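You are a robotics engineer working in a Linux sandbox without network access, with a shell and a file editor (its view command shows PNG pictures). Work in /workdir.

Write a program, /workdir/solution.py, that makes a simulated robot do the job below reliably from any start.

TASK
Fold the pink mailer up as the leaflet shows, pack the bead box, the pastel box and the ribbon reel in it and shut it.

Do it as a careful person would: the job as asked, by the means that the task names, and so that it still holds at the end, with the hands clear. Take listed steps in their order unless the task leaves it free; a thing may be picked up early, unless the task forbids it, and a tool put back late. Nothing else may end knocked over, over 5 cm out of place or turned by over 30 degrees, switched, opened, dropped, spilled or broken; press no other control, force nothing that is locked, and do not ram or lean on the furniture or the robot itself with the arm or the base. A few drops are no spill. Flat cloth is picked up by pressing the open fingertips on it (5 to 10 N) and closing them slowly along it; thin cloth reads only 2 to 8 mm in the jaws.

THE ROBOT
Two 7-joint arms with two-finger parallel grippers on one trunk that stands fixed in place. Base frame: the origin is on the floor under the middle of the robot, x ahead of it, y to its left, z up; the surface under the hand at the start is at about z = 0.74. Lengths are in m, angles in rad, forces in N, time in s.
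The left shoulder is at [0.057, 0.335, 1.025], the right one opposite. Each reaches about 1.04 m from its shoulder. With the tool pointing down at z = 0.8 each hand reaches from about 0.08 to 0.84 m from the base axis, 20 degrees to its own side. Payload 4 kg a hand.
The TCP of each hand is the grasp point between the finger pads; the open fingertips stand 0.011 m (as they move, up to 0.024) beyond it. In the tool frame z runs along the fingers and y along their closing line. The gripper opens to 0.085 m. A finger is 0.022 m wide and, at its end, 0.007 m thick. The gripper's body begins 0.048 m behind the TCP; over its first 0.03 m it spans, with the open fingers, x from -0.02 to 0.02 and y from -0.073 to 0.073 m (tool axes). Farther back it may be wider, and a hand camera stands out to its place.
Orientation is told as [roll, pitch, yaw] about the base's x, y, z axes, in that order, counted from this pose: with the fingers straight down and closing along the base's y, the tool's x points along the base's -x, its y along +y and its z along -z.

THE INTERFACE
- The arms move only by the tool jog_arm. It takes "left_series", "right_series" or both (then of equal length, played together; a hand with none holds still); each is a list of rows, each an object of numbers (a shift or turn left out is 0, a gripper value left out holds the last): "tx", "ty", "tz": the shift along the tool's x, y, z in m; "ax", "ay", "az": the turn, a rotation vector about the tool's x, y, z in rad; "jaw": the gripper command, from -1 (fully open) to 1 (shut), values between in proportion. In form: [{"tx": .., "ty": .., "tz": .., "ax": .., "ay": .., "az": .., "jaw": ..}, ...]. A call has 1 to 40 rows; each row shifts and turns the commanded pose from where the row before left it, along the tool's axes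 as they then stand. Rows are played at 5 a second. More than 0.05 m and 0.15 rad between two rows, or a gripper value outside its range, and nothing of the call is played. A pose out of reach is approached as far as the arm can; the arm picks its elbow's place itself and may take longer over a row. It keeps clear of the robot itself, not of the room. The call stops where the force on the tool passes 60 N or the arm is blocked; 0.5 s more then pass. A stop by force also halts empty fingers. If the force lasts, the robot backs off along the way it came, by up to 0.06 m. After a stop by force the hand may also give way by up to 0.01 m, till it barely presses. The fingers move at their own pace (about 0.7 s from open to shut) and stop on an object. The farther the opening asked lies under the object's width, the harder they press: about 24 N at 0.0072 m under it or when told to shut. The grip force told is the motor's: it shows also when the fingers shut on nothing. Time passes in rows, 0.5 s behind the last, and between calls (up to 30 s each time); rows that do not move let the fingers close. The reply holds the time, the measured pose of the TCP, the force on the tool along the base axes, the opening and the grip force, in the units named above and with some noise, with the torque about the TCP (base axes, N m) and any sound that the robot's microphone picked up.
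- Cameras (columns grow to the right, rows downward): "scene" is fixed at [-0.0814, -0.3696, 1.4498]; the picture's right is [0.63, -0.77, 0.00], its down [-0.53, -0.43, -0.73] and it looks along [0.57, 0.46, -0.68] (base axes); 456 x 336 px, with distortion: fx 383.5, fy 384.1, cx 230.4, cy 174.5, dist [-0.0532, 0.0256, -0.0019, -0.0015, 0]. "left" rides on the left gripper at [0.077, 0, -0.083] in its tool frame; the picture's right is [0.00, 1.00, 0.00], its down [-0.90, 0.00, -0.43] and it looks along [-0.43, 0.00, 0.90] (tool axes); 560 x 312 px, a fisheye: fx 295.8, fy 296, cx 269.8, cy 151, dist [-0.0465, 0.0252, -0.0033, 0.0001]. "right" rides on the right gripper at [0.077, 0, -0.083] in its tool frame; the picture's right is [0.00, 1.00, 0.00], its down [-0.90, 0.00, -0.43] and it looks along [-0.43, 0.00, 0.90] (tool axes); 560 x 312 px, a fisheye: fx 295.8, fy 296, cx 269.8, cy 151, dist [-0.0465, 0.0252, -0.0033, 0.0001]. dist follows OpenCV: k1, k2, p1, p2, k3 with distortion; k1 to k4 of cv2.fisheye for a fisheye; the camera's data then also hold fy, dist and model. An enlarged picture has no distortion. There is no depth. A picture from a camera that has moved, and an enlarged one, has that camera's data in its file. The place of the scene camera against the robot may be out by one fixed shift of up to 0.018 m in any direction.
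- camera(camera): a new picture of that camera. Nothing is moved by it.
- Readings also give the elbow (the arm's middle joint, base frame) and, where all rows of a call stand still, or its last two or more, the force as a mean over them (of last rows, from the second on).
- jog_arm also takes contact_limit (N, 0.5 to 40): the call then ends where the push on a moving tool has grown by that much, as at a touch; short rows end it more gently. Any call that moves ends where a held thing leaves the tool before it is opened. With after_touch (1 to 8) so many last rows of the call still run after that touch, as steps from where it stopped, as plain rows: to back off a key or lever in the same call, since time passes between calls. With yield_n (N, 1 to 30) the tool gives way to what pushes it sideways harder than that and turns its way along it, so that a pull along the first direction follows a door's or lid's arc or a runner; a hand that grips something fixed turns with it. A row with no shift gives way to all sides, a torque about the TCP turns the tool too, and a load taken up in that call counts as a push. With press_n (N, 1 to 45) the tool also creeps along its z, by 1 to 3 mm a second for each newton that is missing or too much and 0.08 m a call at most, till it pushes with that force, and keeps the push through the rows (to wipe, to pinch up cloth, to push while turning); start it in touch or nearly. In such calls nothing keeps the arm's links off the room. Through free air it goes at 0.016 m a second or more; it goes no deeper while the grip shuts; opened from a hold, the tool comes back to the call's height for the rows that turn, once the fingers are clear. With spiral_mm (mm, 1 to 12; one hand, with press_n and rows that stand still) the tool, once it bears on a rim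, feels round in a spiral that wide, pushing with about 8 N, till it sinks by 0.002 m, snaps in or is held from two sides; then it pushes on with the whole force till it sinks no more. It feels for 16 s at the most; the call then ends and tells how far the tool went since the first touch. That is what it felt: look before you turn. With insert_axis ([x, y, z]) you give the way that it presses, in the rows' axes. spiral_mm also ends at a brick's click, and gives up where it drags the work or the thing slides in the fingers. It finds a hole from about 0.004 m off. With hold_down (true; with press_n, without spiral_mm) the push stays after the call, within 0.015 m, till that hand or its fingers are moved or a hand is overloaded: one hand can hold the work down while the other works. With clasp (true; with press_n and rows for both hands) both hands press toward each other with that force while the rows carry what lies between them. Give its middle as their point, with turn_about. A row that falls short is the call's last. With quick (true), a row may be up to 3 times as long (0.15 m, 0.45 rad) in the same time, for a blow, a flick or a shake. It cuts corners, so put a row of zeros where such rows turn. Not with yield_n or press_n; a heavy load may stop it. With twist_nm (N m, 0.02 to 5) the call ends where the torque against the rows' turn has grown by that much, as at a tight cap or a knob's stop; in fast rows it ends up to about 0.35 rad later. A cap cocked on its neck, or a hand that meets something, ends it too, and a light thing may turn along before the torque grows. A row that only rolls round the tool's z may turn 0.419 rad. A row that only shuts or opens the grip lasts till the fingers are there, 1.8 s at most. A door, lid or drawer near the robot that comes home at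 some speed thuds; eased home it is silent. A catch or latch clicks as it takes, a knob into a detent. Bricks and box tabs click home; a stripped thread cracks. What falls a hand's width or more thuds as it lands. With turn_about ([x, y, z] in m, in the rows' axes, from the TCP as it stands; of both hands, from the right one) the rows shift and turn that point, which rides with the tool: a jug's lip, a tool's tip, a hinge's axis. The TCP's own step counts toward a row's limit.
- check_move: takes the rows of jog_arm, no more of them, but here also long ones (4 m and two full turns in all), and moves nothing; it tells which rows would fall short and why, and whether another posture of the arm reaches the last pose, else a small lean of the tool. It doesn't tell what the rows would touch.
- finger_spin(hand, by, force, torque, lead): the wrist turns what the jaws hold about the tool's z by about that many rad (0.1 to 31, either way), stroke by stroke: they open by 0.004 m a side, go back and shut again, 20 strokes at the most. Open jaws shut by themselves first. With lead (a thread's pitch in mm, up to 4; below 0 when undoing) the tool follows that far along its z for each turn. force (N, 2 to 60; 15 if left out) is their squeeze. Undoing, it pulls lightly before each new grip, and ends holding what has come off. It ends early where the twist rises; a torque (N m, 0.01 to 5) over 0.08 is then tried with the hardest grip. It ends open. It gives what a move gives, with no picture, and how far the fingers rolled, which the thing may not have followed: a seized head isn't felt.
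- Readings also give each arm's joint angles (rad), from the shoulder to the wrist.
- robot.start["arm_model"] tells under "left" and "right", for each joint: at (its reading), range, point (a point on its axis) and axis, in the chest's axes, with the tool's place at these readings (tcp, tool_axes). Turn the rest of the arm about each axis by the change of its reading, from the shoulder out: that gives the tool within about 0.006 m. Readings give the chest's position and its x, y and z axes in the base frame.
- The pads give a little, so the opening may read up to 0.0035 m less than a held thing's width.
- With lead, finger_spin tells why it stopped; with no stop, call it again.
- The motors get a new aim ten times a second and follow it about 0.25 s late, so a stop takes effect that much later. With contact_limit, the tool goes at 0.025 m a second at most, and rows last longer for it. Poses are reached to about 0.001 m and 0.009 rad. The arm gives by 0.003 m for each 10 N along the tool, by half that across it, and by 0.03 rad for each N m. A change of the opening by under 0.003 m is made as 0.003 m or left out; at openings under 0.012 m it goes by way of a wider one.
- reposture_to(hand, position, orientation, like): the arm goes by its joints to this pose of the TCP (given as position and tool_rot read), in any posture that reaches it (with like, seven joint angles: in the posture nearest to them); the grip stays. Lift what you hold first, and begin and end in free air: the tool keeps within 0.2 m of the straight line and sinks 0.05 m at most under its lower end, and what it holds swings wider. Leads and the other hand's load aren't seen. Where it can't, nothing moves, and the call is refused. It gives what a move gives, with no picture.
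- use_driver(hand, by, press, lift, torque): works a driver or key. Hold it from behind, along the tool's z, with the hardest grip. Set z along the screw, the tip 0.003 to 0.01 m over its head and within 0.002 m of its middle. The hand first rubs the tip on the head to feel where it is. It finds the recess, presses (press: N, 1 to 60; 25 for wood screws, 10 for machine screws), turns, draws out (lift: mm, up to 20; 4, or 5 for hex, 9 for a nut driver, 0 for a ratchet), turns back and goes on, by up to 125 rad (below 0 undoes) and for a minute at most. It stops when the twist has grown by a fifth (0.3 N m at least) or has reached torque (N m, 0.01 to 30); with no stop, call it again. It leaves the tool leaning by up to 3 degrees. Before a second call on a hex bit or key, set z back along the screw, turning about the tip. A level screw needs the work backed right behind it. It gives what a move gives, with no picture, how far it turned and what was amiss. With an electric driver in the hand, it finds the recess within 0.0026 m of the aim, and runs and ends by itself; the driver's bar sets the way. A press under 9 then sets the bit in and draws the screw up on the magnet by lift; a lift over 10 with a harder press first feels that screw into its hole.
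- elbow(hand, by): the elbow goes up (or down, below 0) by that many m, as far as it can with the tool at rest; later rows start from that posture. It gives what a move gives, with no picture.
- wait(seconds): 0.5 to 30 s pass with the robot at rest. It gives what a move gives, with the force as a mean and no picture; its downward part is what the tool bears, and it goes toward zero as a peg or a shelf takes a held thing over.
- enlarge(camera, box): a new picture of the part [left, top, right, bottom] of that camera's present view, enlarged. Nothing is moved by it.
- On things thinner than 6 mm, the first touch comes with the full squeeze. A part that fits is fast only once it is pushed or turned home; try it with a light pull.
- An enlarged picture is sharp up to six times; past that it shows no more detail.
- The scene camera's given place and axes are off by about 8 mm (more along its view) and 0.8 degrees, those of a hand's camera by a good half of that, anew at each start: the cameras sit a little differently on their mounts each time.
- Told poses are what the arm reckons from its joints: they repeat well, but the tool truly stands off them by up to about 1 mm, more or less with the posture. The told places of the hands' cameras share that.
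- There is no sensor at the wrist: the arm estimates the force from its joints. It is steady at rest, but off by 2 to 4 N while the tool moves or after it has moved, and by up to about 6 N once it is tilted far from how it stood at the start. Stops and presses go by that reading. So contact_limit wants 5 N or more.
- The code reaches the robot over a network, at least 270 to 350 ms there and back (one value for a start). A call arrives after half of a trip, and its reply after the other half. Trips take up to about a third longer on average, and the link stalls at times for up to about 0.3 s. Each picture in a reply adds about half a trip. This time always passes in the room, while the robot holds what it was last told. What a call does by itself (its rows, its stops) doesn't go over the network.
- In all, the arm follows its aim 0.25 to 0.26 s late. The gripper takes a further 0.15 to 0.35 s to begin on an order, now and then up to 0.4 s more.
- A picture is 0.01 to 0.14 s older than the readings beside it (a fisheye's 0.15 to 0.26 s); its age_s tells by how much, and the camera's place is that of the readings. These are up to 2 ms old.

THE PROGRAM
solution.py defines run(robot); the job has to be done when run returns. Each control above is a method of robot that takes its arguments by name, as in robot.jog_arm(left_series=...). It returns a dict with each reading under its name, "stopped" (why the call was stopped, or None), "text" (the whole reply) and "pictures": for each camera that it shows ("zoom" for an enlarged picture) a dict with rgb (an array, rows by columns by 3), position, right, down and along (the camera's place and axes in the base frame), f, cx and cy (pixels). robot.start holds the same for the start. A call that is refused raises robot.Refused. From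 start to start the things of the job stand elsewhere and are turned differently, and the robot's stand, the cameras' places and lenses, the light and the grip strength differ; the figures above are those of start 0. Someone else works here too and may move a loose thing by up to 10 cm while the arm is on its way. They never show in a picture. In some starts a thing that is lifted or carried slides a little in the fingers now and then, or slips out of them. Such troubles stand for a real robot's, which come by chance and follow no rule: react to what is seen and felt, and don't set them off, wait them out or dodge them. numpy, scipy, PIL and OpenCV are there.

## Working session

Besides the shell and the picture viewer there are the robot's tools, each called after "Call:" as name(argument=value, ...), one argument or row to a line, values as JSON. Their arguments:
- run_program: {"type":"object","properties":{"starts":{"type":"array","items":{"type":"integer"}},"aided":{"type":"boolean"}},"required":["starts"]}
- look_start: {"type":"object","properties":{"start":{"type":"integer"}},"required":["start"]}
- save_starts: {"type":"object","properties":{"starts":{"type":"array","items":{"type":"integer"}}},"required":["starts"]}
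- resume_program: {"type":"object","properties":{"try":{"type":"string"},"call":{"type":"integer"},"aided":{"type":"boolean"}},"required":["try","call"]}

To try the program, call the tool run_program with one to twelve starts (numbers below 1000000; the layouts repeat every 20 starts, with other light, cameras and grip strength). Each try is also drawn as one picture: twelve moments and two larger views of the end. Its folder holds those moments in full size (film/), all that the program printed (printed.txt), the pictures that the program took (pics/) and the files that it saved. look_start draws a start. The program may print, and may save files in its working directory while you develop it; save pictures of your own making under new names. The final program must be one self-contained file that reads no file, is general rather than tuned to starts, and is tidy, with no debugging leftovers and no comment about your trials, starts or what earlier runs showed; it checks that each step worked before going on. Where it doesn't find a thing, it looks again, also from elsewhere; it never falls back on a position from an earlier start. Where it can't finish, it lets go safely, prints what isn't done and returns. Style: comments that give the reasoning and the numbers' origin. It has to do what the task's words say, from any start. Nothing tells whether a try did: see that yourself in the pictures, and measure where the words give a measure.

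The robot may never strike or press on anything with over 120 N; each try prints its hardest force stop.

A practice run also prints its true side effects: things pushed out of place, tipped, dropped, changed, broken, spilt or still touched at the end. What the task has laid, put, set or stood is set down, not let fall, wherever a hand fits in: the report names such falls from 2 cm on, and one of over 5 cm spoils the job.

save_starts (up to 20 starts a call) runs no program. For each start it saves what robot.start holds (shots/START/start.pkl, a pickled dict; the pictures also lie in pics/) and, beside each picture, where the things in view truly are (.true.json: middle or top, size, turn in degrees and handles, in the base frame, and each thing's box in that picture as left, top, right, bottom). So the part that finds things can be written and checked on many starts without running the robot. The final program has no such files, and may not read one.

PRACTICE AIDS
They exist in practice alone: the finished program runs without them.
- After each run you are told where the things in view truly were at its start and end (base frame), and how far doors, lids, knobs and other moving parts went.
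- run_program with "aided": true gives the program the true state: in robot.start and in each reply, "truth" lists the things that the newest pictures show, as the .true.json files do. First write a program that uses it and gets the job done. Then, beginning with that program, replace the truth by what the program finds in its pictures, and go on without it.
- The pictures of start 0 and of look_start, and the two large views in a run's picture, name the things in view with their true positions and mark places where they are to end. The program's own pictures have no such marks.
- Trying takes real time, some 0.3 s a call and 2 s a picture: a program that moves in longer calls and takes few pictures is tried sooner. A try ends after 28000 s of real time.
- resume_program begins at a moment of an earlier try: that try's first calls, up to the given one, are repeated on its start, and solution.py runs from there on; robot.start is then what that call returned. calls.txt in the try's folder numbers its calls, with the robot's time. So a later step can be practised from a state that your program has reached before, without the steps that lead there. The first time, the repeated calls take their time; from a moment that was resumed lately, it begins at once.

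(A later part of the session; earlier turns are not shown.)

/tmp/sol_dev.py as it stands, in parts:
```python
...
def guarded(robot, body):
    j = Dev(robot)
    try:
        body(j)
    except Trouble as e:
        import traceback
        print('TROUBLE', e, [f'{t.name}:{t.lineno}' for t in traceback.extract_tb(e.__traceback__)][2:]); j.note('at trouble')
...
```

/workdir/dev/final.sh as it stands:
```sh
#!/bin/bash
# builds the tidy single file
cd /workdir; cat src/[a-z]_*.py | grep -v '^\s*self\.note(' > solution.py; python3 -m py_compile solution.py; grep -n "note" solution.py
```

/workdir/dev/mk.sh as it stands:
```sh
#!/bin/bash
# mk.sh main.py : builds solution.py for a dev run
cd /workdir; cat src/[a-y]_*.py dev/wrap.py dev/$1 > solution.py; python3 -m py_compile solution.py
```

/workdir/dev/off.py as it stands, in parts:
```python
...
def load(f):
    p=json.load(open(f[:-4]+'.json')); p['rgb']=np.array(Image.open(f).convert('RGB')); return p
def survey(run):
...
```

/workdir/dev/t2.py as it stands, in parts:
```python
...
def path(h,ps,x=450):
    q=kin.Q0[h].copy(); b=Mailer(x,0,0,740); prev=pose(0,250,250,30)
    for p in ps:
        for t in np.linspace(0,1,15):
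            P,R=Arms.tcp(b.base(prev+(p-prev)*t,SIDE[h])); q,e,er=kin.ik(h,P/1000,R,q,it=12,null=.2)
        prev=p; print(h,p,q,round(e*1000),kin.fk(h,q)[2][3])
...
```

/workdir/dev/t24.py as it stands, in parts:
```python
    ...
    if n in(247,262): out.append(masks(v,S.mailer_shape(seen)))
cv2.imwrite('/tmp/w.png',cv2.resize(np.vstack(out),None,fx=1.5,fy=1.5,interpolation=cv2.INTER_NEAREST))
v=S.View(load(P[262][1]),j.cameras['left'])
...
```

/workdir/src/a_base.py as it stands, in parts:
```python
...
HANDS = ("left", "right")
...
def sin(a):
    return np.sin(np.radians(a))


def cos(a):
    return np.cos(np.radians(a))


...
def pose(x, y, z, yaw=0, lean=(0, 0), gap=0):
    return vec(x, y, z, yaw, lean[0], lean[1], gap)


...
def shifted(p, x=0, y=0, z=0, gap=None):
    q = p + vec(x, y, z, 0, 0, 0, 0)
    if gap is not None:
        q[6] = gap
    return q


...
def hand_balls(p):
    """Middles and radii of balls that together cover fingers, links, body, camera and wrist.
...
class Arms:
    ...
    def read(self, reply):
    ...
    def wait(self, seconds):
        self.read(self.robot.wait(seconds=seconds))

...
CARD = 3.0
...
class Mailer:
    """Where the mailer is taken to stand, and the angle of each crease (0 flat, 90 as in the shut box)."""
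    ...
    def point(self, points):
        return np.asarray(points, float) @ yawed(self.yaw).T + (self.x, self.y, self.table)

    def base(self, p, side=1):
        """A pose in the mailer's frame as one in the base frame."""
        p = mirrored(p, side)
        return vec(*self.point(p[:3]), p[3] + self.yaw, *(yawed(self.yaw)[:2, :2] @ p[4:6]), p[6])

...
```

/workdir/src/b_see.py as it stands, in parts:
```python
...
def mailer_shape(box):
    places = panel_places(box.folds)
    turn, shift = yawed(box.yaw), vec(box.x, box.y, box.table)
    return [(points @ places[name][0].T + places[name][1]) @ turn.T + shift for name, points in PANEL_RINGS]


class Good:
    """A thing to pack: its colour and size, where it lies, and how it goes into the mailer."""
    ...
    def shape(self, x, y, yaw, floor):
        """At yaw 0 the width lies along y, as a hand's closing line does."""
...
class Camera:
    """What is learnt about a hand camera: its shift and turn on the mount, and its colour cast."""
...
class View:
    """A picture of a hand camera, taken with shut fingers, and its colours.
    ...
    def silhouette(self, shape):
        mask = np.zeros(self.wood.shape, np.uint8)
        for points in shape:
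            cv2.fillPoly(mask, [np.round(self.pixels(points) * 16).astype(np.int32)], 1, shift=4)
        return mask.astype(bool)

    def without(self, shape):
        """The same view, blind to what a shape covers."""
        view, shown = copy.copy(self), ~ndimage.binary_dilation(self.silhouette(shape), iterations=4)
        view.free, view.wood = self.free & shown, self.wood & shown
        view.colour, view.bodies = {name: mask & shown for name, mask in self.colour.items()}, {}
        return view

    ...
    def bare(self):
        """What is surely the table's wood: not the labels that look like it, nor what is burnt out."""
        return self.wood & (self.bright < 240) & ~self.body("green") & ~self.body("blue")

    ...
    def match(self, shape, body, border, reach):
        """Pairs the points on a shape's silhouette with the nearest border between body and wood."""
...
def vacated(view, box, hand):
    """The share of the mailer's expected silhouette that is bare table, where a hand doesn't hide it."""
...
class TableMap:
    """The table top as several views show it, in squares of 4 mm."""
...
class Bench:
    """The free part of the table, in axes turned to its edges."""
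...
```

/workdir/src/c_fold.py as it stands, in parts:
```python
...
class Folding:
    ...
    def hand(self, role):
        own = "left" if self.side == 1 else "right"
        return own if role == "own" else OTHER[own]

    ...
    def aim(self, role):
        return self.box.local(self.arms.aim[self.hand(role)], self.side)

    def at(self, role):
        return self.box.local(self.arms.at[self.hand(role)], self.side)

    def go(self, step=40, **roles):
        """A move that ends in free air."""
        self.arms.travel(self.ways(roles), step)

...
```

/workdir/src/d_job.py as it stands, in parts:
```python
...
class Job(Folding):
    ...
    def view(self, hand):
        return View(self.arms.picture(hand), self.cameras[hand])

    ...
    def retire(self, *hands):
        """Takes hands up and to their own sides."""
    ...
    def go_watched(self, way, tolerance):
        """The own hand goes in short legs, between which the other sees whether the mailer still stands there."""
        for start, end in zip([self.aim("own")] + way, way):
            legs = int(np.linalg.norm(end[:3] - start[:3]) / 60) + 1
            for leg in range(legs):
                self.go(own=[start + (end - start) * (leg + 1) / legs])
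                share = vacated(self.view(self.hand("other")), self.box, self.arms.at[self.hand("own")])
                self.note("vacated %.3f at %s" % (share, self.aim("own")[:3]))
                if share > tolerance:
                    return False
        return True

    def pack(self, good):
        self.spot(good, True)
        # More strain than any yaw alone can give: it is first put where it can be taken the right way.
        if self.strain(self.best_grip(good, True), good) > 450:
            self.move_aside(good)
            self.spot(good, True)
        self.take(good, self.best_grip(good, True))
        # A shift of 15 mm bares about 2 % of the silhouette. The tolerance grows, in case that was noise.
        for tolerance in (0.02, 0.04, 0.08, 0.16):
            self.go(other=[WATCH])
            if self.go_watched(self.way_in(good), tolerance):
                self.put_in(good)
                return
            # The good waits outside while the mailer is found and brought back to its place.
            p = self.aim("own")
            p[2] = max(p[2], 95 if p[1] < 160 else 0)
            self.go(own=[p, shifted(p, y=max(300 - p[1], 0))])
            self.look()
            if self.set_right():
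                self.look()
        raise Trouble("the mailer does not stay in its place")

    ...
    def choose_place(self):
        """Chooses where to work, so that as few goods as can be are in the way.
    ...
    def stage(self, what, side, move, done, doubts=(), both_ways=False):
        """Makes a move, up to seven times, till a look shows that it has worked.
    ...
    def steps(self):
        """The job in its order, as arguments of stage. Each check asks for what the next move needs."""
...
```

```bash
cd /workdir && cat > dev/t26.py <<'E'
import sys; sys.path.insert(0,'/workdir/dev')
from off import *
import pickle
run='051_start406'
j=survey(run); j.choose_place()
b=j.box; b.x,b.y,b.yaw=456,-10,-1
for n in b.folds:
    if n not in('floor','lid','tuck') and 'wing' not in n: b.folds[n]=90
pickle.dump(dict(box=vars(b),clicks={'left':2,'right':2},side=1,bench=vars(j.bench),cams={h:vars(c) for h,c in j.cameras.items()},
  goods=[(None,0,False),(np.array([620.,196]),13,False),(np.array([435.,-324]),0,False)],flat=j.flat,upright=j.upright),open('/workdir/dev/s406.pkl','wb'))
# how much of the table is burnt out, at worst
worst=[]
for r in sorted(glob.glob('/workdir/runs/04[579]_*')+glob.glob('/workdir/runs/050_*')):
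    m=0
    for f in sorted(glob.glob(r+'/view*.pkl'))[::4]:
        h,p,mount,cast,*_=pickle.load(open(f,'rb')); c=S.Camera(); c.mount,c.cast=mount,cast
        v=S.View(p,c); m=max(m,(v.wood&(v.bright>=240)).sum()/max(v.wood.sum(),1))
    worst.append((round(m,2),os.path.basename(r)))
print(sorted(worst)[-8:])
E
python3 dev/t26.py
cat > dev/m7.py <<'E'
def restore(j, path):
    S = pickle.load(open(path, 'rb'))
    j.box = Mailer(0, 0, 0, 0); f = j.box.folds; vars(j.box).update(S['box']); j.box.folds = {**f, **j.box.folds}; j.clicks = S['clicks']; j.bench = Bench(**S['bench'])
    for h in HANDS:
        vars(j.cameras[h]).update(S['cams'][h])
    j.arms.read(j.arms.robot.wait(seconds=0.5))
    for h in HANDS:
        j.arms.aim[h] = j.arms.at[h].copy(); j.arms.aim[h][6] = 0
    print(j.arms.aim)
    for g, (p, y, k) in zip(j.goods, S['goods']): g.place, g.yaw, g.packed = p, y, k
    j.flat, j.upright, j.side = S['flat'], S['upright'], S['side']
    j.chart = TableMap([], j.box.table)
def body(j):
    restore(j, '/workdir/dev/s406.pkl')
    for st in list(j.steps())[-6:-3]:
        print(st[0])
    for k, st in enumerate(j.steps()):
        if k >= 6: j.stage(*st)
    j.retire(*HANDS)
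    print(open('notes.txt').read())
def run(robot): guarded(robot, body)
E
dev/mk.sh m7.py
```

```text
[(np.float64(0.02), '045_start242'), (np.float64(0.02), '050_start351'), (np.float64(0.02), '050_start356'), (np.float64(0.03), '047_start319'), (np.float64(0.05), '045_start252'), (np.float64(0.09), '045_start237'), (np.float64(0.1), '045_start229'), (np.float64(0.18), '045_start267')]
```

Call:
resume_program(
  try="051_start406",
  call=234,
  aided=true,
)

```text
start 406: the program ran to its end; ended at 856 s after 184 calls; force stops 0; side effects: none; picture: runs/052_start406/film.png
truly, at the start (base frame, m): pink mailer middle [0.312, -0.087, 0.741], turned -97.0 degrees; bead box middle [0.577, -0.339, 0.749], turned -51.0 degrees; pink mailer inside top [0.316, -0.087, 0.743], turned -97.0 degrees; pastel box middle [0.614, 0.185, 0.748], turned 133.0 degrees; ribbon reel middle [0.435, -0.324, 0.749], turned -86.0 degrees; pink mailer left lid wing middle [0.504, -0.005, 0.741], turned to 0.0 degrees (shut 90.0, open 0.0); pink mailer left back ear middle [0.415, 0.017, 0.741], turned to 0.0 degrees (shut 90.0, open 0.0); pink mailer left inner wall middle [0.337, 0.106, 0.741], turned to 0.0 degrees (shut 90.0, open 0.0); pink mailer left wall top middle [0.332, 0.072, 0.741], turned to 0.0 degrees (shut 90.0, open 0.0); pink mailer lid middle [0.49, -0.109, 0.741], turned to -0.0 degrees (shut 90.0, open 0.0); pink mailer left outer wall middle [0.328, 0.037, 0.741], turned to -0.0 degrees (shut 90.0, open 0.0); pink mailer tuck flap middle [0.574, -0.12, 0.741], turned to -0.0 degrees (shut 90.0, open 0.0); pink mailer back wall middle [0.402, -0.098, 0.741], turned to -0.0 degrees (shut 90.0, open 0.0); mailer leaflet middle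 [0.776, -0.094, 0.873], turned -88.0 degrees; pink mailer right inner wall middle [0.287, -0.279, 0.741], turned to 0.0 degrees (shut 90.0, open 0.0); pink mailer left front ear middle [0.238, 0.04, 0.741], turned to -0.0 degrees (shut 90.0, open 0.0)
truly, at the end (base frame, m): pink mailer right wall top middle [0.459, -0.096, 0.805], turned to 87.4 degrees (shut 90.0, open 0.0); pink mailer left wall top middle [0.464, 0.084, 0.804], turned to 93.4 degrees (shut 90.0, open 0.0); pink mailer right outer wall middle [0.459, -0.1, 0.773], turned to 89.6 degrees (shut 90.0, open 0.0); pink mailer left outer wall middle [0.464, 0.087, 0.773], turned to 89.6 degrees (shut 90.0, open 0.0); pink mailer left front ear middle [0.431, 0.085, 0.772], turned to 89.5 degrees (shut 90.0, open 0.0); pink mailer right inner wall middle [0.46, -0.093, 0.774], turned to 91.9 degrees (shut 90.0, open 0.0); pink mailer right lid wing middle [0.46, -0.086, 0.779], turned to 96.0 degrees (shut 90.0, open 0.0); pink mailer left inner wall middle [0.464, 0.08, 0.773], turned to 86.0 degrees (shut 90.0, open 0.0); pink mailer lid middle [0.462, -0.006, 0.802], turned to 91.2 degrees (shut 90.0, open 0.0); pink mailer front wall middle [0.402, -0.005, 0.773], turned to 89.2 degrees (shut 90.0, open 0.0); pink mailer tuck flap middle [0.405, -0.005, 0.772], turned to 88.4 degrees (shut 90.0, open 0.0); pink mailer back wall middle [0.52, -0.008, 0.773], turned to 91.1 degrees (shut 90.0, open 0.0); mailer leaflet middle [0.776, -0.094, 0.873], turned -88.0 degrees; teal t-shirt middle [0.434, 0.561, 0.763], its own corners (two of the hem, then the upper outer ends) [[0.353, 0.519, 0.742], [0.436, 0.481, 0.755], [0.51, 0.491, 0.751], [0.373, 0.65, 0.741]], the middle of its top edge [0.545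, 0.558, 0.754], 24% lying open; owl wing middle [0.488, -0.615, 0.745], turned -76.0 degrees
truly, parts that move: pink mailer left lid wing turns from 90 (shut) to 0 (open) degrees: 0 at the start, 0 to 160.7 on the way, 94.6 at the end; pink mailer left back ear turns from 90 (shut) to 0 (open) degrees: 0 at the start, -36.1 to 157.1 on the way, 89.5 at the end; pink mailer left inner wall turns from 90 (shut) to 0 (open) degrees: 0 at the start, 0 to 98.3 on the way, 86 at the end; pink mailer left wall top turns from 90 (shut) to 0 (open) degrees: 0 at the start, 0 to 99.3 on the way, 93.4 at the end; pink mailer lid turns from 90 (shut) to 0 (open) degrees: -0 at the start, -3.6 to 91.2 on the way, 91.2 at the end; pink mailer left outer wall turns from 90 (shut) to 0 (open) degrees: -0 at the start, -0 to 90.4 on the way, 89.6 at the end; pink mailer tuck flap turns from 90 (shut) to 0 (open) degrees: -0 at the start, -0.4 to 108.6 on the way, 88.4 at the end; pink mailer back wall turns from 90 (shut) to 0 (open) degrees: -0 at the start, -0 to 150.3 on the way, 91.1 at the end
1 | M 455,-11,0 y-1 t0 | BW89
#112 vacated 0.013 at [-16.3 280.4  95.7] t=None fL -2,1,-0 fR 1,-1,1 | M 455,-11,0 y-1 t0 | BW89
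#114 vacated 0.014 at [-16.  280.1  42. ] t=None fL -3,1,0 fR 0,1,1 | M 455,-11,0 y-1 t0 | BW89
#116 vacated 0.015 at [-15.6 225.2  41.9] t=None fL -3,0,0 fR 1,-2,2 | M 455,-11,0 y-1 t0 | BW89
#118 vacated 0.015 at [-15.2 170.3  41.8] t=None fL -3,0,1 fR 0,-1,2 | M 455,-11,0 y-1 t0 | BW89
#120 vacated 0.019 at [-15.2 150.3  95.1] t=None fL -2,0,1 fR 1,1,1 | M 455,-11,0 y-1 t0 | BW89
#122 vacated 0.023 at [-15.2 110.1  94.8] t=None fL -2,0,1 fR 1,0,2 | M 455,-11,0 y-1 t0 | BW89
#124 vacated 0.028 at [-15.1  70.   94.8] t=None fL -3,0,1 fR 1,-0,3 | M 455,-11,0 y-1 t0 | BW89
#126 vacated 0.012 at [21.6 28.1 93.5] t=None fL -0,0,-1 fR 0,-1,2 | M 455,-11,0 y-1 t0 | BW89
#128 vacated 0.012 at [27.7 27.7 55.7] t=None fL -1,0,-0 fR 0,1,1 | M 455,-11,0 y-1 t0 | BW89
#129 set down 1.4 t=691.9 fL -1,0,-0 fR 0,0,2 | M 455,-11,0 y-1 t0 | BW89
#133 look [456.8 -10.4  -0.8] misfit 0.009 t=None fL 1,0,-1 fR 1,-1,-0 | M 455,-11,0 y-1 t0 | BW89 || 
#138 tuck gripped 3.2 t=716.8 fL -1,-0,1 fR -2,1,0 | M 458,-11,1 y-1 t0 | BW90
#144 wing in t=747.0 fL -1,2,-0 fR 1,-2,1 | M 459,-12,1 y-2 t0 | BW90 LLW161 LID-3 TF54
#148 look [459.8 -11.3  -0.8] misfit 0.008 t=None fL -0,1,1 fR -0,0,1 | M 458,-11,0 y-1 t0 | BW89 LLW95 TF54 || T51 LW97
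#150 look [459.4 -10.3  -1. ] misfit 0.018 t=None fL -3,0,-0 fR 1,1,1 | M 458,-11,0 y-1 t0 | BW89 LLW95 TF54 || T53 LW96
#156 wing in t=784.6 fL 2,1,-2 fR -3,-1,1 | M 461,-10,1 y0 t0 | BW89 LLW95 LID-4 RLW163 TF54
#160 look [461.5 -10.6  -0.9] misfit 0.014 t=None fL -1,1,0 fR -0,0,0 | M 460,-11,0 y-1 t0 | BW89 LLW95 RLW96 TF54 || T54 LW98 RW97
#164 lid 36 caught False t=808.9 fL -3,0,16 fR 1,1,1 | M 460,-11,0 y-1 t0 | BW91 LLW99 LID50 RLW96 TF54
#169 vee 35 t=822.8 fL 1,-1,-1 fR -4,0,4 | M 464,-7,0 y-1 t0 | BW91 LID54 RLW96 TF107
#170 vee 18 t=824.8 fL 2,-0,0 fR -3,0,3 | M 465,-7,0 y-1 t0 | BW91 LID70 RLW96 TF108
#171 last 9 t=826.6 fL -2,-2,-1 fR 3,-0,5 | M 462,-6,0 y-1 t0 | BW91 LID74 RLW96 TF102
#172 down t=828.0 fL -2,-2,-2 fR 1,-1,6 | M 462,-6,0 y-1 t0 | BW91 LID87 RLW96 TF93
#177 look [463.   -5.2  -1.5] misfit 0.000 t=None fL 0,3,-1 fR -0,-0,1 | M 462,-6,0 y-1 t0 | BW91 LID87 RLW96 TF92 || LID86
#180 lid pressed 62.7 t=848.6 fL -0,-1,-1 fR -0,-0,1 | M 462,-6,0 y-1 t0 | BW91 LID91 RLW96 TF88
#183 look [462.9  -5.8  -1.6] misfit 0.000 t=None fL -1,1,-2 fR -1,-1,0 | M 462,-6,0 y-1 t0 | BW91 LID91 RLW96 TF88 || LID85
```

```bash
cd /workdir && head -70 runs/052_start406/notes.txt | cut -c1-170; head -12 runs/052_start406/printed.txt | cut -c1-200; cat dev/t22.py; python3 dev/t22.py 052
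```

```text
#3 look [455.6  -9.9  -0.7] misfit 0.000 t=None fL -1,0,-0 fR -2,0,2 | M 455,-11,0 y-1 t0 | BW89 || 
#6 bead box at [ 434.9 -308.6] yaw 128 raised 18 t=None fL 0,2,0 fR 0,-0,3 | M 455,-11,0 y-1 t0 | BW89 || true [ 434. -306.  767.] -52.0
#9 gripped 41.9 t=543.8 fL -0,1,-0 fR 1,0,2 | M 455,-11,0 y-1 t0 | BW89
#13 vacated 0.000 at [-15.4 301.   41.2] t=None fL 1,3,1 fR 1,0,1 | M 455,-11,0 y-1 t0 | BW89
#15 vacated 0.000 at [-16.5 280.3  41.1] t=None fL 1,3,1 fR 1,-1,2 | M 455,-11,0 y-1 t0 | BW89
#17 vacated 0.000 at [-16.4 280.4  42.3] t=None fL 1,1,1 fR 1,1,1 | M 455,-11,0 y-1 t0 | BW89
#19 vacated 0.000 at [-15.7 225.7  41.9] t=None fL 1,1,0 fR 0,0,-0 | M 455,-11,0 y-1 t0 | BW89
#21 vacated 0.000 at [-14.9 170.1  42. ] t=None fL 1,1,1 fR 0,0,-0 | M 455,-11,0 y-1 t0 | BW89
#23 vacated 0.000 at [-15.1 150.5  95. ] t=None fL 0,0,0 fR 0,0,-0 | M 455,-11,0 y-1 t0 | BW89
#25 vacated 0.000 at [-15.  110.   94.9] t=None fL 0,0,0 fR 1,-1,1 | M 455,-11,0 y-1 t0 | BW89
#27 vacated 0.000 at [-15.3  70.   95. ] t=None fL 1,0,0 fR 1,-1,-0 | M 455,-11,0 y-1 t0 | BW89
#29 vacated 0.000 at [ 1.7 15.1 95.9] t=None fL 0,0,0 fR -0,-0,1 | M 455,-11,0 y-1 t0 | BW89
#31 vacated 0.000 at [ 18.6 -39.8  97.1] t=None fL 0,0,0 fR 1,1,0 | M 455,-11,0 y-1 t0 | BW89
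#33 vacated 0.000 at [ 24.9 -39.6  59.2] t=None fL 1,-1,0 fR 1,1,1 | M 455,-11,0 y-1 t0 | BW89
#34 set down 1.6 t=571.5 fL 1,-1,0 fR 0,0,2 | M 455,-11,0 y-1 t0 | BW89
#38 look [455.5  -9.8  -0.8] misfit 0.001 t=None fL -0,0,-3 fR 0,-0,0 | M 455,-11,0 y-1 t0 | BW89 || 
#41 pastel box at [620.5 196.1] yaw 12 raised 0 t=None fL -0,2,-1 fR -0,-0,0 | M 455,-11,0 y-1 t0 | BW89 || true [620. 196. 748.] 103.0
#44 gripped 70.4 t=592.7 fL -0,-0,1 fR 0,-0,0 | M 455,-11,0 y-1 t0 | BW89
#49 vacated 0.000 at [161.7 244.7  34. ] t=None fL 1,-1,0 fR -1,-0,0 | M 455,-11,0 y-1 t0 | BW89
#51 vacated 0.000 at [161.4 282.1  34.2] t=None fL 1,1,0 fR -1,-0,0 | M 455,-11,0 y-1 t0 | BW89
#53 vacated 0.000 at [114.9 281.6  34.2] t=None fL 1,1,-4 fR -1,-0,0 | M 455,-11,0 y-1 t0 | BW89
#55 vacated 0.000 at [ 69.1 281.1  34.6] t=None fL 0,1,-1 fR -1,-0,1 | M 455,-11,0 y-1 t0 | BW89
#57 vacated 0.000 at [ 22.5 280.2  34.4] t=None fL 2,1,-1 fR -2,-0,0 | M 455,-11,0 y-1 t0 | BW89
#59 vacated 0.000 at [-23.8 279.8  34.6] t=None fL 1,1,0 fR -1,-0,0 | M 455,-11,0 y-1 t0 | BW89
#61 vacated 0.000 at [-23.6 279.9  41.7] t=None fL -1,2,-2 fR -1,-0,0 | M 455,-11,0 y-1 t0 | BW89
#63 vacated 0.000 at [-19.6 225.1  41.8] t=None fL -1,0,-2 fR -1,0,0 | M 455,-11,0 y-1 t0 | BW89
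#65 vacated 0.000 at [-15.2 170.1  41.9] t=None fL 0,2,-1 fR -1,0,0 | M 455,-11,0 y-1 t0 | BW89
#67 vacated 0.000 at [-14.8 149.8  94.6] t=None fL 1,2,-2 fR -1,-0,0 | M 455,-11,0 y-1 t0 | BW89
#69 vacated 0.000 at [-15.1 110.1  95.1] t=None fL -0,0,-1 fR -1,-0,0 | M 455,-11,0 y-1 t0 | BW89
#71 vacated 0.001 at [-14.6  70.2  95. ] t=None fL -1,0,-1 fR -1,-0,1 | M 455,-11,0 y-1 t0 | BW89
#73 vacated 0.002 at [-25.5  29.8  90.4] t=None fL -1,0,0 fR -1,-0,0 | M 455,-11,0 y-1 t0 | BW89
#75 vacated 0.002 at [-35.7 -10.   85.4] t=None fL 1,3,-2 fR -1,-0,1 | M 455,-11,0 y-1 t0 | BW89
#77 vacated 0.000 at [-30.  -10.1  47.7] t=None fL 1,-1,-2 fR -1,0,1 | M 455,-11,0 y-1 t0 | BW89
#78 set down 3.4 t=628.8 fL 1,-2,1 fR -1,0,1 | M 455,-11,0 y-1 t0 | BW89
#82 look [456.1  -9.4  -0.7] misfit 0.017 t=None fL 0,2,-2 fR 0,-1,2 | M 455,-11,0 y-1 t0 | BW89 || 
#84 look [456.8 -10.4  -0.7] misfit 0.014 t=None fL 0,0,-1 fR -0,-1,1 | M 455,-11,0 y-1 t0 | BW89 || 
#87 ribbon reel at [ 437.  -325.1] yaw 0 raised 0 t=None fL -0,2,1 fR 1,-1,2 | M 455,-11,0 y-1 t0 | BW89 || true [ 435. -324.  749.] -86.0
#90 gripped 49.9 t=651.2 fL 1,2,0 fR 1,-0,2 | M 455,-11,0 y-1 t0 | BW89
#94 vacated 0.015 at [-13.  316.6  41. ] t=None fL 2,2,-2 fR 0,-0,1 | M 455,-11,0 y-1 t0 | BW89
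#96 vacated 0.015 at [-16.4 280.3  41.2] t=None fL 1,2,-2 fR 0,-1,1 | M 455,-11,0 y-1 t0 | BW89
#98 vacated 0.015 at [-16.5 280.3  41.8] t=None fL 1,1,-3 fR 2,1,2 | M 455,-11,0 y-1 t0 | BW89
#100 vacated 0.015 at [-15.7 225.2  41.7] t=None fL 1,0,-4 fR 1,0,1 | M 455,-11,0 y-1 t0 | BW89
#102 vacated 0.015 at [-15.  169.8  42.1] t=None fL 1,0,-4 fR 0,-1,1 | M 455,-11,0 y-1 t0 | BW89
#104 vacated 0.020 at [-15.1 150.   95.1] t=None fL 1,0,-3 fR 0,-1,0 | M 455,-11,0 y-1 t0 | BW89
#107 look [456.   -9.6  -0.8] misfit 0.015 t=None fL -0,1,-1 fR 0,0,-0 | M 455,-11,0 y-1 t0 | BW89 || 
#110 vacated 0.012 at [-13.7 301.   95.3] t=None fL -2,0,-0 fR 1,0,1 | M 455,-11,0 y-1 t0 | BW89
#112 vacated 0.013 at [-16.3 280.4  95.7] t=None fL -2,1,-0 fR 1,-1,1 | M 455,-11,0 y-1 t0 | BW89
#114 vacated 0.014 at [-16.  280.1  42. ] t=None fL -3,1,0 fR 0,1,1 | M 455,-11,0 y-1 t0 | BW89
#116 vacated 0.015 at [-15.6 225.2  41.9] t=None fL -3,0,0 fR 1,-2,2 | M 455,-11,0 y-1 t0 | BW89
#118 vacated 0.015 at [-15.2 170.3  41.8] t=None fL -3,0,1 fR 0,-1,2 | M 455,-11,0 y-1 t0 | BW89
#120 vacated 0.019 at [-15.2 150.3  95.1] t=None fL -2,0,1 fR 1,1,1 | M 455,-11,0 y-1 t0 | BW89
#122 vacated 0.023 at [-15.2 110.1  94.8] t=None fL -2,0,1 fR 1,0,2 | M 455,-11,0 y-1 t0 | BW89
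#124 vacated 0.028 at [-15.1  70.   94.8] t=None fL -3,0,1 fR 1,-0,3 | M 455,-11,0 y-1 t0 | BW89
#126 vacated 0.012 at [21.6 28.1 93.5] t=None fL -0,0,-1 fR 0,-1,2 | M 455,-11,0 y-1 t0 | BW89
#128 vacated 0.012 at [27.7 27.7 55.7] t=None fL -1,0,-0 fR 0,1,1 | M 455,-11,0 y-1 t0 | BW89
#129 set down 1.4 t=691.9 fL -1,0,-0 fR 0,0,2 | M 455,-11,0 y-1 t0 | BW89
#133 look [456.8 -10.4  -0.8] misfit 0.009 t=None fL 1,0,-1 fR 1,-1,-0 | M 455,-11,0 y-1 t0 | BW89 || 
#138 tuck gripped 3.2 t=716.8 fL -1,-0,1 fR -2,1,0 | M 458,-11,1 y-1 t0 | BW90
#144 wing in t=747.0 fL -1,2,-0 fR 1,-2,1 | M 459,-12,1 y-2 t0 | BW90 LLW161 LID-3 TF54
#148 look [459.8 -11.3  -0.8] misfit 0.008 t=None fL -0,1,1 fR -0,0,1 | M 458,-11,0 y-1 t0 | BW89 LLW95 TF54 || T51 LW97
#150 look [459.4 -10.3  -1. ] misfit 0.018 t=None fL -3,0,-0 fR 1,1,1 | M 458,-11,0 y-1 t0 | BW89 LLW95 TF54 || T53 LW96
#156 wing in t=784.6 fL 2,1,-2 fR -3,-1,1 | M 461,-10,1 y0 t0 | BW89 LLW95 LID-4 RLW163 TF54
#160 look [461.5 -10.6  -0.9] misfit 0.014 t=None fL -1,1,0 fR -0,0,0 | M 460,-11,0 y-1 t0 | BW89 LLW95 RLW96 TF54 || T54 LW98 RW97
#164 lid 36 caught False t=808.9 fL -3,0,16 fR 1,1,1 | M 460,-11,0 y-1 t0 | BW91 LLW99 LID50 RLW96 TF54
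#169 vee 35 t=822.8 fL 1,-1,-1 fR -4,0,4 | M 464,-7,0 y-1 t0 | BW91 LID54 RLW96 TF107
#170 vee 18 t=824.8 fL 2,-0,0 fR -3,0,3 | M 465,-7,0 y-1 t0 | BW91 LID70 RLW96 TF108
#171 last 9 t=826.6 fL -2,-2,-1 fR 3,-0,5 | M 462,-6,0 y-1 t0 | BW91 LID74 RLW96 TF102
#172 down t=828.0 fL -2,-2,-2 fR 1,-1,6 | M 462,-6,0 y-1 t0 | BW91 LID87 RLW96 TF93
#177 look [463.   -5.2  -1.5] misfit 0.000 t=None fL 0,3,-1 fR -0,-0,1 | M 462,-6,0 y-1 t0 | BW91 LID87 RLW96 TF92 || LID86
#180 lid pressed 62.7 t=848.6 fL -0,-1,-1 fR -0,-0,1 | M 462,-6,0 y-1 t0 | BW91 LID91 RLW96 TF88
{'left': array([426.8, 204.8, 910.1,  44.8,  -0. ,   9.8,   0. ]), 'right': array([ 465.2,  -34.7, 1068.8,   -0.1,   -0.1,   -0.1,    0. ])}
packing the bead box
packing the pastel box
packing the ribbon reel
#3 look [455.6  -9.9  -0.7] misfit 0.000 t=None fL -1,0,-0 fR -2,0,2 | M 455,-11,0 y-1 t0 | BW89 || 
#6 bead box at [ 434.9 -308.6] yaw 128 raised 18 t=None fL 0,2,0 fR 0,-0,3 | M 455,-11,0 y-1 t0 | BW89 || true [ 434. -306.  767.] -52.0
#9 gripped 41.9 t=543.8 fL -0,1,-0 fR 1,0,2 | M 455,-11,0 y-1 t0 | BW89
#13 vacated 0.000 at [-15.4 301.   41.2] t=None fL 1,3,1 fR 1,0,1 | M 455,-11,0 y-1 t0 | BW89
#15 vacated 0.000 at [-16.5 280.3  41.1] t=None fL 1,3,1 fR 1,-1,2 | M 455,-11,0 y-1 t0 | BW89
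#17 vacated 0.000 at [-16.4 280.4  42.3] t=None fL 1,1,1 fR 1,1,1 | M 455,-11,0 y-1 t0 | BW89
#19 vacated 0.000 at [-15.7 225.7  41.9] t=None fL 1,1,0 fR 0,0,-0 | M 455,-11,0 y-1 t0 | BW89
#21 vacated 0.000 at [-14.9 170.1  42. ] t=None fL 1,1,1 fR 0,0,-0 | M 455,-11,0 y-1 t0 | BW89
import glob,pickle,sys,re,numpy as np
for d in sorted(sum([glob.glob('runs/%s_*'%r) for r in sys.argv[1:]],[])):
    n=[l for l in open(d+'/notes.txt') if 'set down' in l]
    if not n: continue
    k=int(re.match(r'#(\d+)',n[-1]).group(1))
    f=[p for p in sorted(glob.glob(d+'/view*.pkl')) if int(p[-7:-4])>k][0]
    T=pickle.load(open(f,'rb'))[5]; m=T['pink mailer']; a=np.radians(m['yaw']+90); R=np.array([[np.cos(a),np.sin(a)],[-np.sin(a),np.cos(a)]])
    o=''
    for g in ('bead box','pastel box','ribbon reel'):
        t=T[g]; p=R@(np.array(t['centre'][:2])-m['centre'][:2])*1e3
        o+=' | %s %4.0f %4.0f z%3.0f yaw %3.0f tilt %s'%(g[:4],*p,t['centre'][2]*1e3-740,(t['yaw']-m['yaw']+45)%90-45 if g[0]!='r' else 0,t.get('tilt'))
    print(d[5:],o)
052_start406  | bead   21   42 z 12 yaw   1 tilt 0 | past  -29   -9 z 11 yaw   1 tilt 0 | ribb   25  -27 z 12 yaw   0 tilt 0
```

```bash
cd /workdir && python3 - <<'E'
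def sub(f,a,b):
    s=open(f).read(); assert s.count(a)==1,(f,a,s.count(a)); open(f,'w').write(s.replace(a,b))
D='src/d_job.py'
sub(D,'''        for start, end in zip([self.aim("own")] + way, way):
            legs =''','''        # The labels of what is packed look like wood.
        packed = [r for good in self.goods if good.packed
                  for r in good.shape(*self.box.point((*good.berth, 0))[:2], self.box.yaw, self.box.table + CARD)]
        for start, end in zip([self.aim("own")] + way, way):
            legs =''')
sub(D,'''vacated(self.view(self.hand("other")), self.box,''','''vacated(self.view(self.hand("other")).without(packed), self.box,''')
sub(D,'''            # The good waits outside while the mailer is found and brought back to its place.
            p = self.aim("own")
            p[2] = max(p[2], 95 if p[1] < 160 else 0)
            self.go(own=[p, shifted(p, y=max(300 - p[1], 0))])
''','''            # The good waits outside, low over the table, while the mailer is found and brought back to its place.
            p = self.aim("own")
            p[2] = max(p[2], 95 if p[1] < 160 else 0)
            outside = shifted(p, y=max(300 - p[1], 0))
            self.go(own=[p, outside, shifted(outside, z=min(42 - p[2], 0))])
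''')
E
cat > dev/t27.py <<'E'
import sys; sys.path.insert(0,'/workdir/dev')
from off import *
import pickle,re
goods=[S.Good("bead box","blue",56,42,(24,42)),S.Good("pastel box","green",40,70,(-28,-10)),S.Good("ribbon reel","red",50,50,(27,-29),round_=True)]
for r in sorted(sum([glob.glob('/workdir/runs/%s_*'%a) for a in sys.argv[1:]],[])):
    k=0; old=[];new=[];sh=[]; last=None
    for l in open(r+'/notes.txt'):
        m=re.match(r'#(\d+) (bead|pastel|ribbon)',l)
        if m: k=['bead','pastel','ribbon'].index(m.group(2))
        m=re.match(r'#(\d+) vacated ([\d.]+) at \[(.*?)\]',l)
        if not m: continue
        h,p,mount,cast,bx,T=pickle.load(open(r+'/view%03d.pkl'%int(m.group(1)),'rb')); c=S.Camera(); c.mount,c.cast=mount,cast
        b=S.Mailer(0,0,0,0); vars(b).update(bx); v=S.View(p,c)
        at=b.base(S.pose(*map(float,m.group(3).split()),0,(goods[k].lean,0),50),1 if h=='right' else -1)
        def f(b): return S.vacated(v.without([q for g in goods[:k] for q in g.shape(*b.point((*g.berth,0))[:2],b.yaw,b.table+3)]),b,at)
        old.append(float(m.group(2))); new.append(f(b))
        if k==2 and not sh:
            for d in((20,0),(-20,0),(0,20),(0,-20)):
                b2=S.copy.copy(b); b2.x+=d[0]; b2.y+=d[1]; sh.append(f(b2))
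    print(os.path.basename(r),max(old),round(max(new),3),np.round(sh,3).tolist())
E
python3 dev/t27.py 052 050 049
```

```text
049_start320 0.038 0.016 [0.029, 0.091, 0.084, 0.039]
049_start322 0.018 0.02 [0.032, 0.071, 0.071, 0.032]
049_start323 0.023 0.014 [0.016, 0.07, 0.078, 0.031]
049_start324 0.022 0.01 [0.027, 0.089, 0.079, 0.03]
049_start326 0.029 0.022 [0.016, 0.085, 0.084, 0.033]
049_start329 0.017 0.015 [0.03, 0.078, 0.088, 0.028]
049_start330 0.011 0.016 [0.019, 0.076, 0.07, 0.035]
049_start331 0.025 0.013 [0.011, 0.074, 0.078, 0.028]
049_start332 0.03 0.012 [0.024, 0.09, 0.087, 0.032]
049_start335 0.03 0.024 [0.025, 0.086, 0.077, 0.037]
049_start336 0.019 0.013 [0.033, 0.092, 0.116, 0.023]
049_start337 0.014 0.014 [0.011, 0.073, 0.079, 0.033]
050_start321 0.022 0.016 [0.03, 0.079, 0.083, 0.029]
050_start325 0.023 0.019 [0.038, 0.083, 0.077, 0.037]
050_start327 0.013 0.011 [0.039, 0.076, 0.08, 0.031]
050_start328 0.03 0.027 [0.027, 0.07, 0.091, 0.027]
050_start333 0.019 0.017 [0.03, 0.079, 0.077, 0.029]
050_start334 0.029 0.025 [0.019, 0.092, 0.08, 0.038]
050_start338 0.016 0.015 [0.007, 0.082, 0.087, 0.031]
050_start339 0.024 0.021 [0.015, 0.083, 0.074, 0.035]
050_start344 0.033 0.017 [0.031, 0.072, 0.077, 0.029]
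050_start349 0.023 0.015 [0.029, 0.069, 0.077, 0.03]
050_start351 0.029 0.016 [0.025, 0.078, 0.089, 0.027]
050_start356 0.025 0.023 [0.048, 0.076, 0.098, 0.03]
052_start406 0.028 0.024 [0.014, 0.094, 0.084, 0.035]
```

```bash
cd /workdir && cat > dev/t28.py <<'E'
import sys; sys.path.insert(0,'/workdir/dev')
from off import *
import pickle,re
goods=[S.Good("bead box","blue",56,42,(24,42),-18),S.Good("pastel box","green",40,70,(-28,-10)),S.Good("ribbon reel","red",50,50,(27,-29),-18,round_=True)]
out=[]
for r in ['050_start328','050_start334','052_start406','049_start326','049_start322','050_start356']:
    r='/workdir/runs/'+r; k=0; best=(-1,)
    for l in open(r+'/notes.txt'):
        m=re.match(r'#(\d+) (bead|pastel|ribbon)',l)
        if m: k=['bead','pastel','ribbon'].index(m.group(2))
        m=re.match(r'#(\d+) vacated ([\d.]+) at \[(.*?)\]',l)
        if not m: continue
        h,p,mount,cast,bx,T=pickle.load(open(r+'/view%03d.pkl'%int(m.group(1)),'rb')); c=S.Camera(); c.mount,c.cast=mount,cast
        b=S.Mailer(0,0,0,0); vars(b).update(bx); v=S.View(p,c)
        at=b.base(S.pose(*map(float,m.group(3).split()),0,(goods[k].lean,0),50),1 if h=='right' else -1)
        w=v.without([q for g in goods[:k] for q in g.shape(*b.point((*g.berth,0))[:2],b.yaw,b.table+3)])
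        s=S.vacated(w,b,at)
        if s>best[0]:
            circle = np.array([(S.cos(a), S.sin(a), 0) for a in range(0, 360, 30)])
            w=w.without([mi + 1.4 * ra * circle @ w.axes for mi, ra in zip(*S.hand_balls(at))])
            cov=S.ndimage.binary_erosion(w.silhouette(S.mailer_shape(b)),iterations=4)&w.free
            im=p['rgb'][...,::-1].copy(); im2=im.copy(); im2[~cov]//=3; im2[cov&w.bare()]=(0,255,0)
            best=(s,np.hstack([im[:,60:500],im2[:,60:500]]),l[:50])
    print(best[0],best[2]); out.append(best[1])
cv2.imwrite('/tmp/w.png',np.vstack([np.hstack(out[i:i+2]) for i in(0,2,4)]))
E
python3 dev/t28.py
```

```text
0.002446696959105208 #274 vacated 0.030 at [-15.2  69.8  95.1] t=None f
0.0009750390015600624 #321 vacated 0.001 at [-25.4  30.   90.6] t=None f
0.00225140712945591 #75 vacated 0.002 at [-35.7 -10.   85.4] t=None fL
0.0010699192210988071 #259 vacated 0.001 at [-25.5  30.1  90.2] t=None f
0.0026636026531571527 #271 vacated 0.003 at [-25.7  30.3  90.4] t=None f
0.003880266075388027 #201 vacated 0.002 at [ 24.5 -39.2  59.2] t=None f
```

View /tmp/w.png

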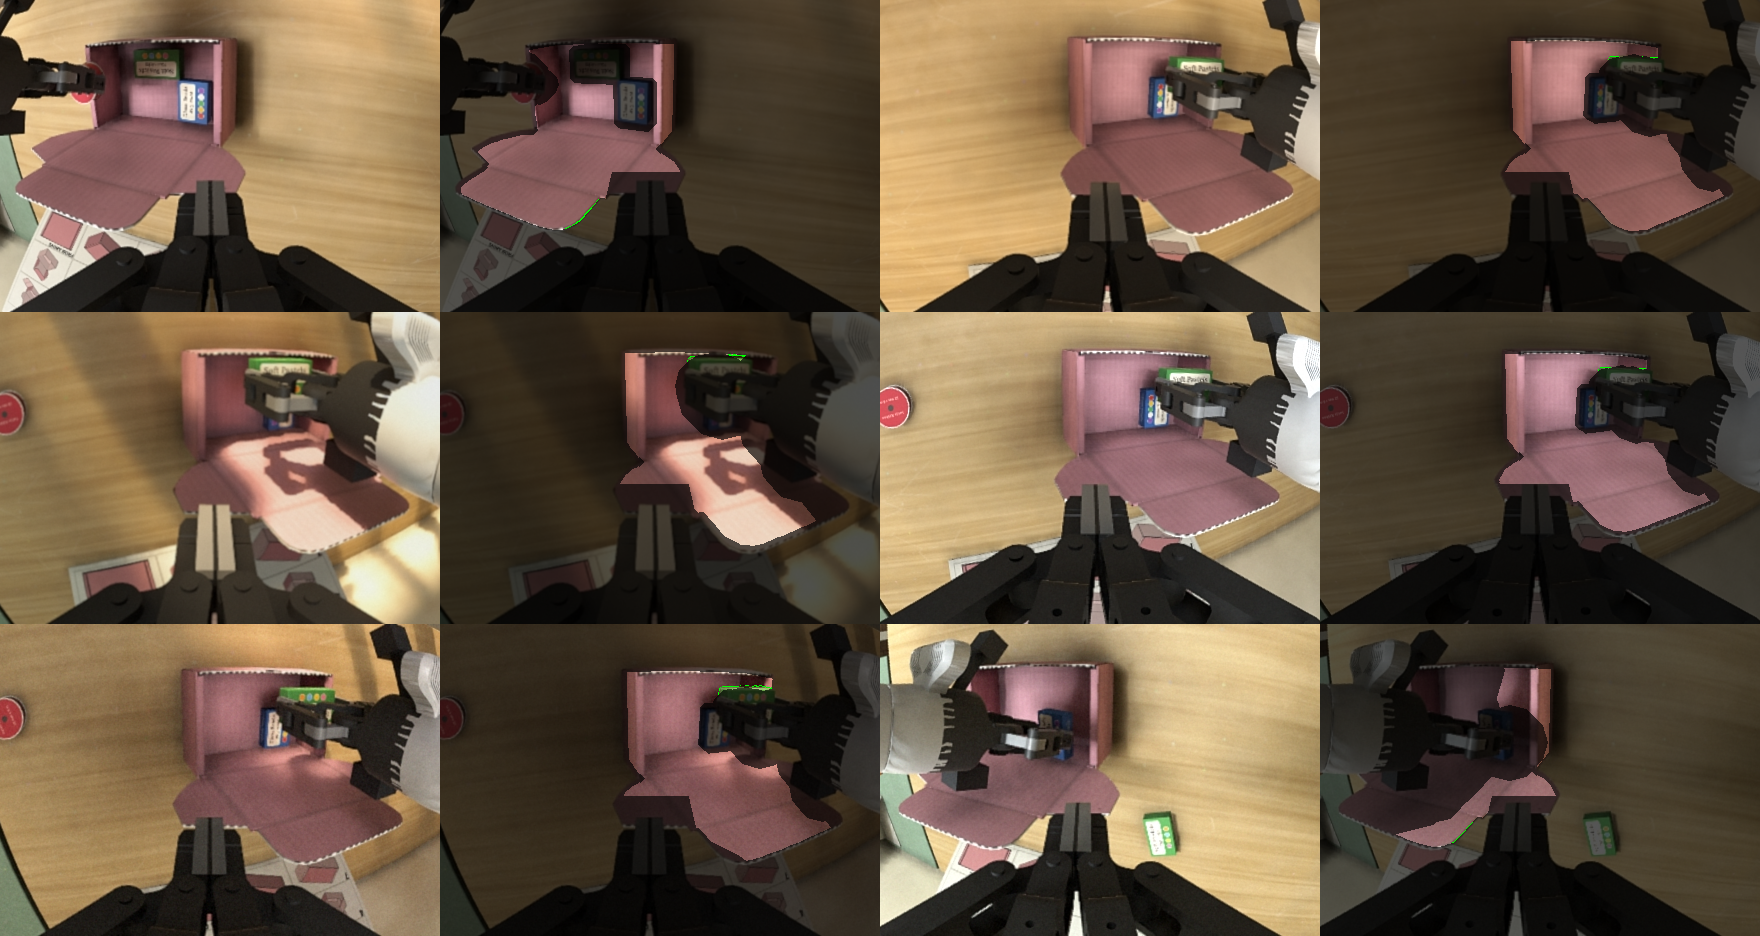

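```bash
cd /workdir && sed -i 's/(24,42)),S.Good("pastel/(24,42),-18),S.Good("pastel/; s/(27,-29),round_/(27,-29),-18,round_/' dev/t27.py && python3 dev/t27.py 052 050 049 | awk '{print $1,$2,$3,$4,$5,$6,$7}' | column -c 160
```

```text
bash: column: command not found
```

```bash
cd /workdir && python3 dev/t27.py 052 050 049 | cut -c10- | paste - -
```

```text
320 0.038 0.002 [0.029, 0.091, 0.084, 0.039]	322 0.018 0.003 [0.032, 0.071, 0.071, 0.032]
323 0.023 0.001 [0.016, 0.075, 0.078, 0.032]	324 0.022 0.003 [0.027, 0.089, 0.078, 0.03]
326 0.029 0.001 [0.016, 0.085, 0.084, 0.033]	329 0.017 0.002 [0.03, 0.074, 0.088, 0.027]
330 0.011 0.001 [0.019, 0.076, 0.07, 0.035]	331 0.025 0.001 [0.011, 0.074, 0.078, 0.028]
332 0.03 0.002 [0.024, 0.09, 0.087, 0.032]	335 0.03 0.001 [0.025, 0.086, 0.077, 0.037]
336 0.019 0.017 [0.035, 0.091, 0.115, 0.022]	337 0.014 0.002 [0.011, 0.075, 0.079, 0.034]
321 0.022 0.004 [0.03, 0.076, 0.081, 0.028]	325 0.023 0.002 [0.038, 0.083, 0.077, 0.037]
327 0.013 0.001 [0.039, 0.076, 0.08, 0.03]	328 0.03 0.002 [0.027, 0.069, 0.091, 0.027]
333 0.019 0.004 [0.03, 0.079, 0.077, 0.029]	334 0.029 0.001 [0.019, 0.092, 0.08, 0.038]
338 0.016 0.001 [0.008, 0.086, 0.09, 0.033]	339 0.024 0.005 [0.015, 0.083, 0.074, 0.035]
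344 0.033 0.002 [0.031, 0.072, 0.076, 0.029]	349 0.023 0.002 [0.029, 0.071, 0.077, 0.033]
351 0.029 0.002 [0.025, 0.078, 0.088, 0.026]	356 0.025 0.004 [0.053, 0.075, 0.097, 0.03]
406 0.028 0.002 [0.014, 0.094, 0.084, 0.035]	
```

```bash
cd /workdir && python3 - <<'E'
def sub(f,a,b):
    s=open(f).read(); assert s.count(a)==1,(f,a,s.count(a)); open(f,'w').write(s.replace(a,b))
sub('src/d_job.py','''        # A shift of 15 mm bares about 2 % of the silhouette. The tolerance grows, in case that was noise.
        for tolerance in (0.02, 0.04, 0.08, 0.16):''','''        # A shift of 20 mm bares 1 to 9 % of the silhouette, by its direction. The tolerance grows, in case that was noise.
        for tolerance in (0.015, 0.03, 0.06, 0.12):''')
E
bash dev/final.sh; diff dev/final_v2.py solution.py | grep -c '^[<>]'; cp solution.py dev/final_v3.py
```

```text
868:    """The hands' work on the mailer. Each move notes in box.folds what it expects to have done."""
51
```

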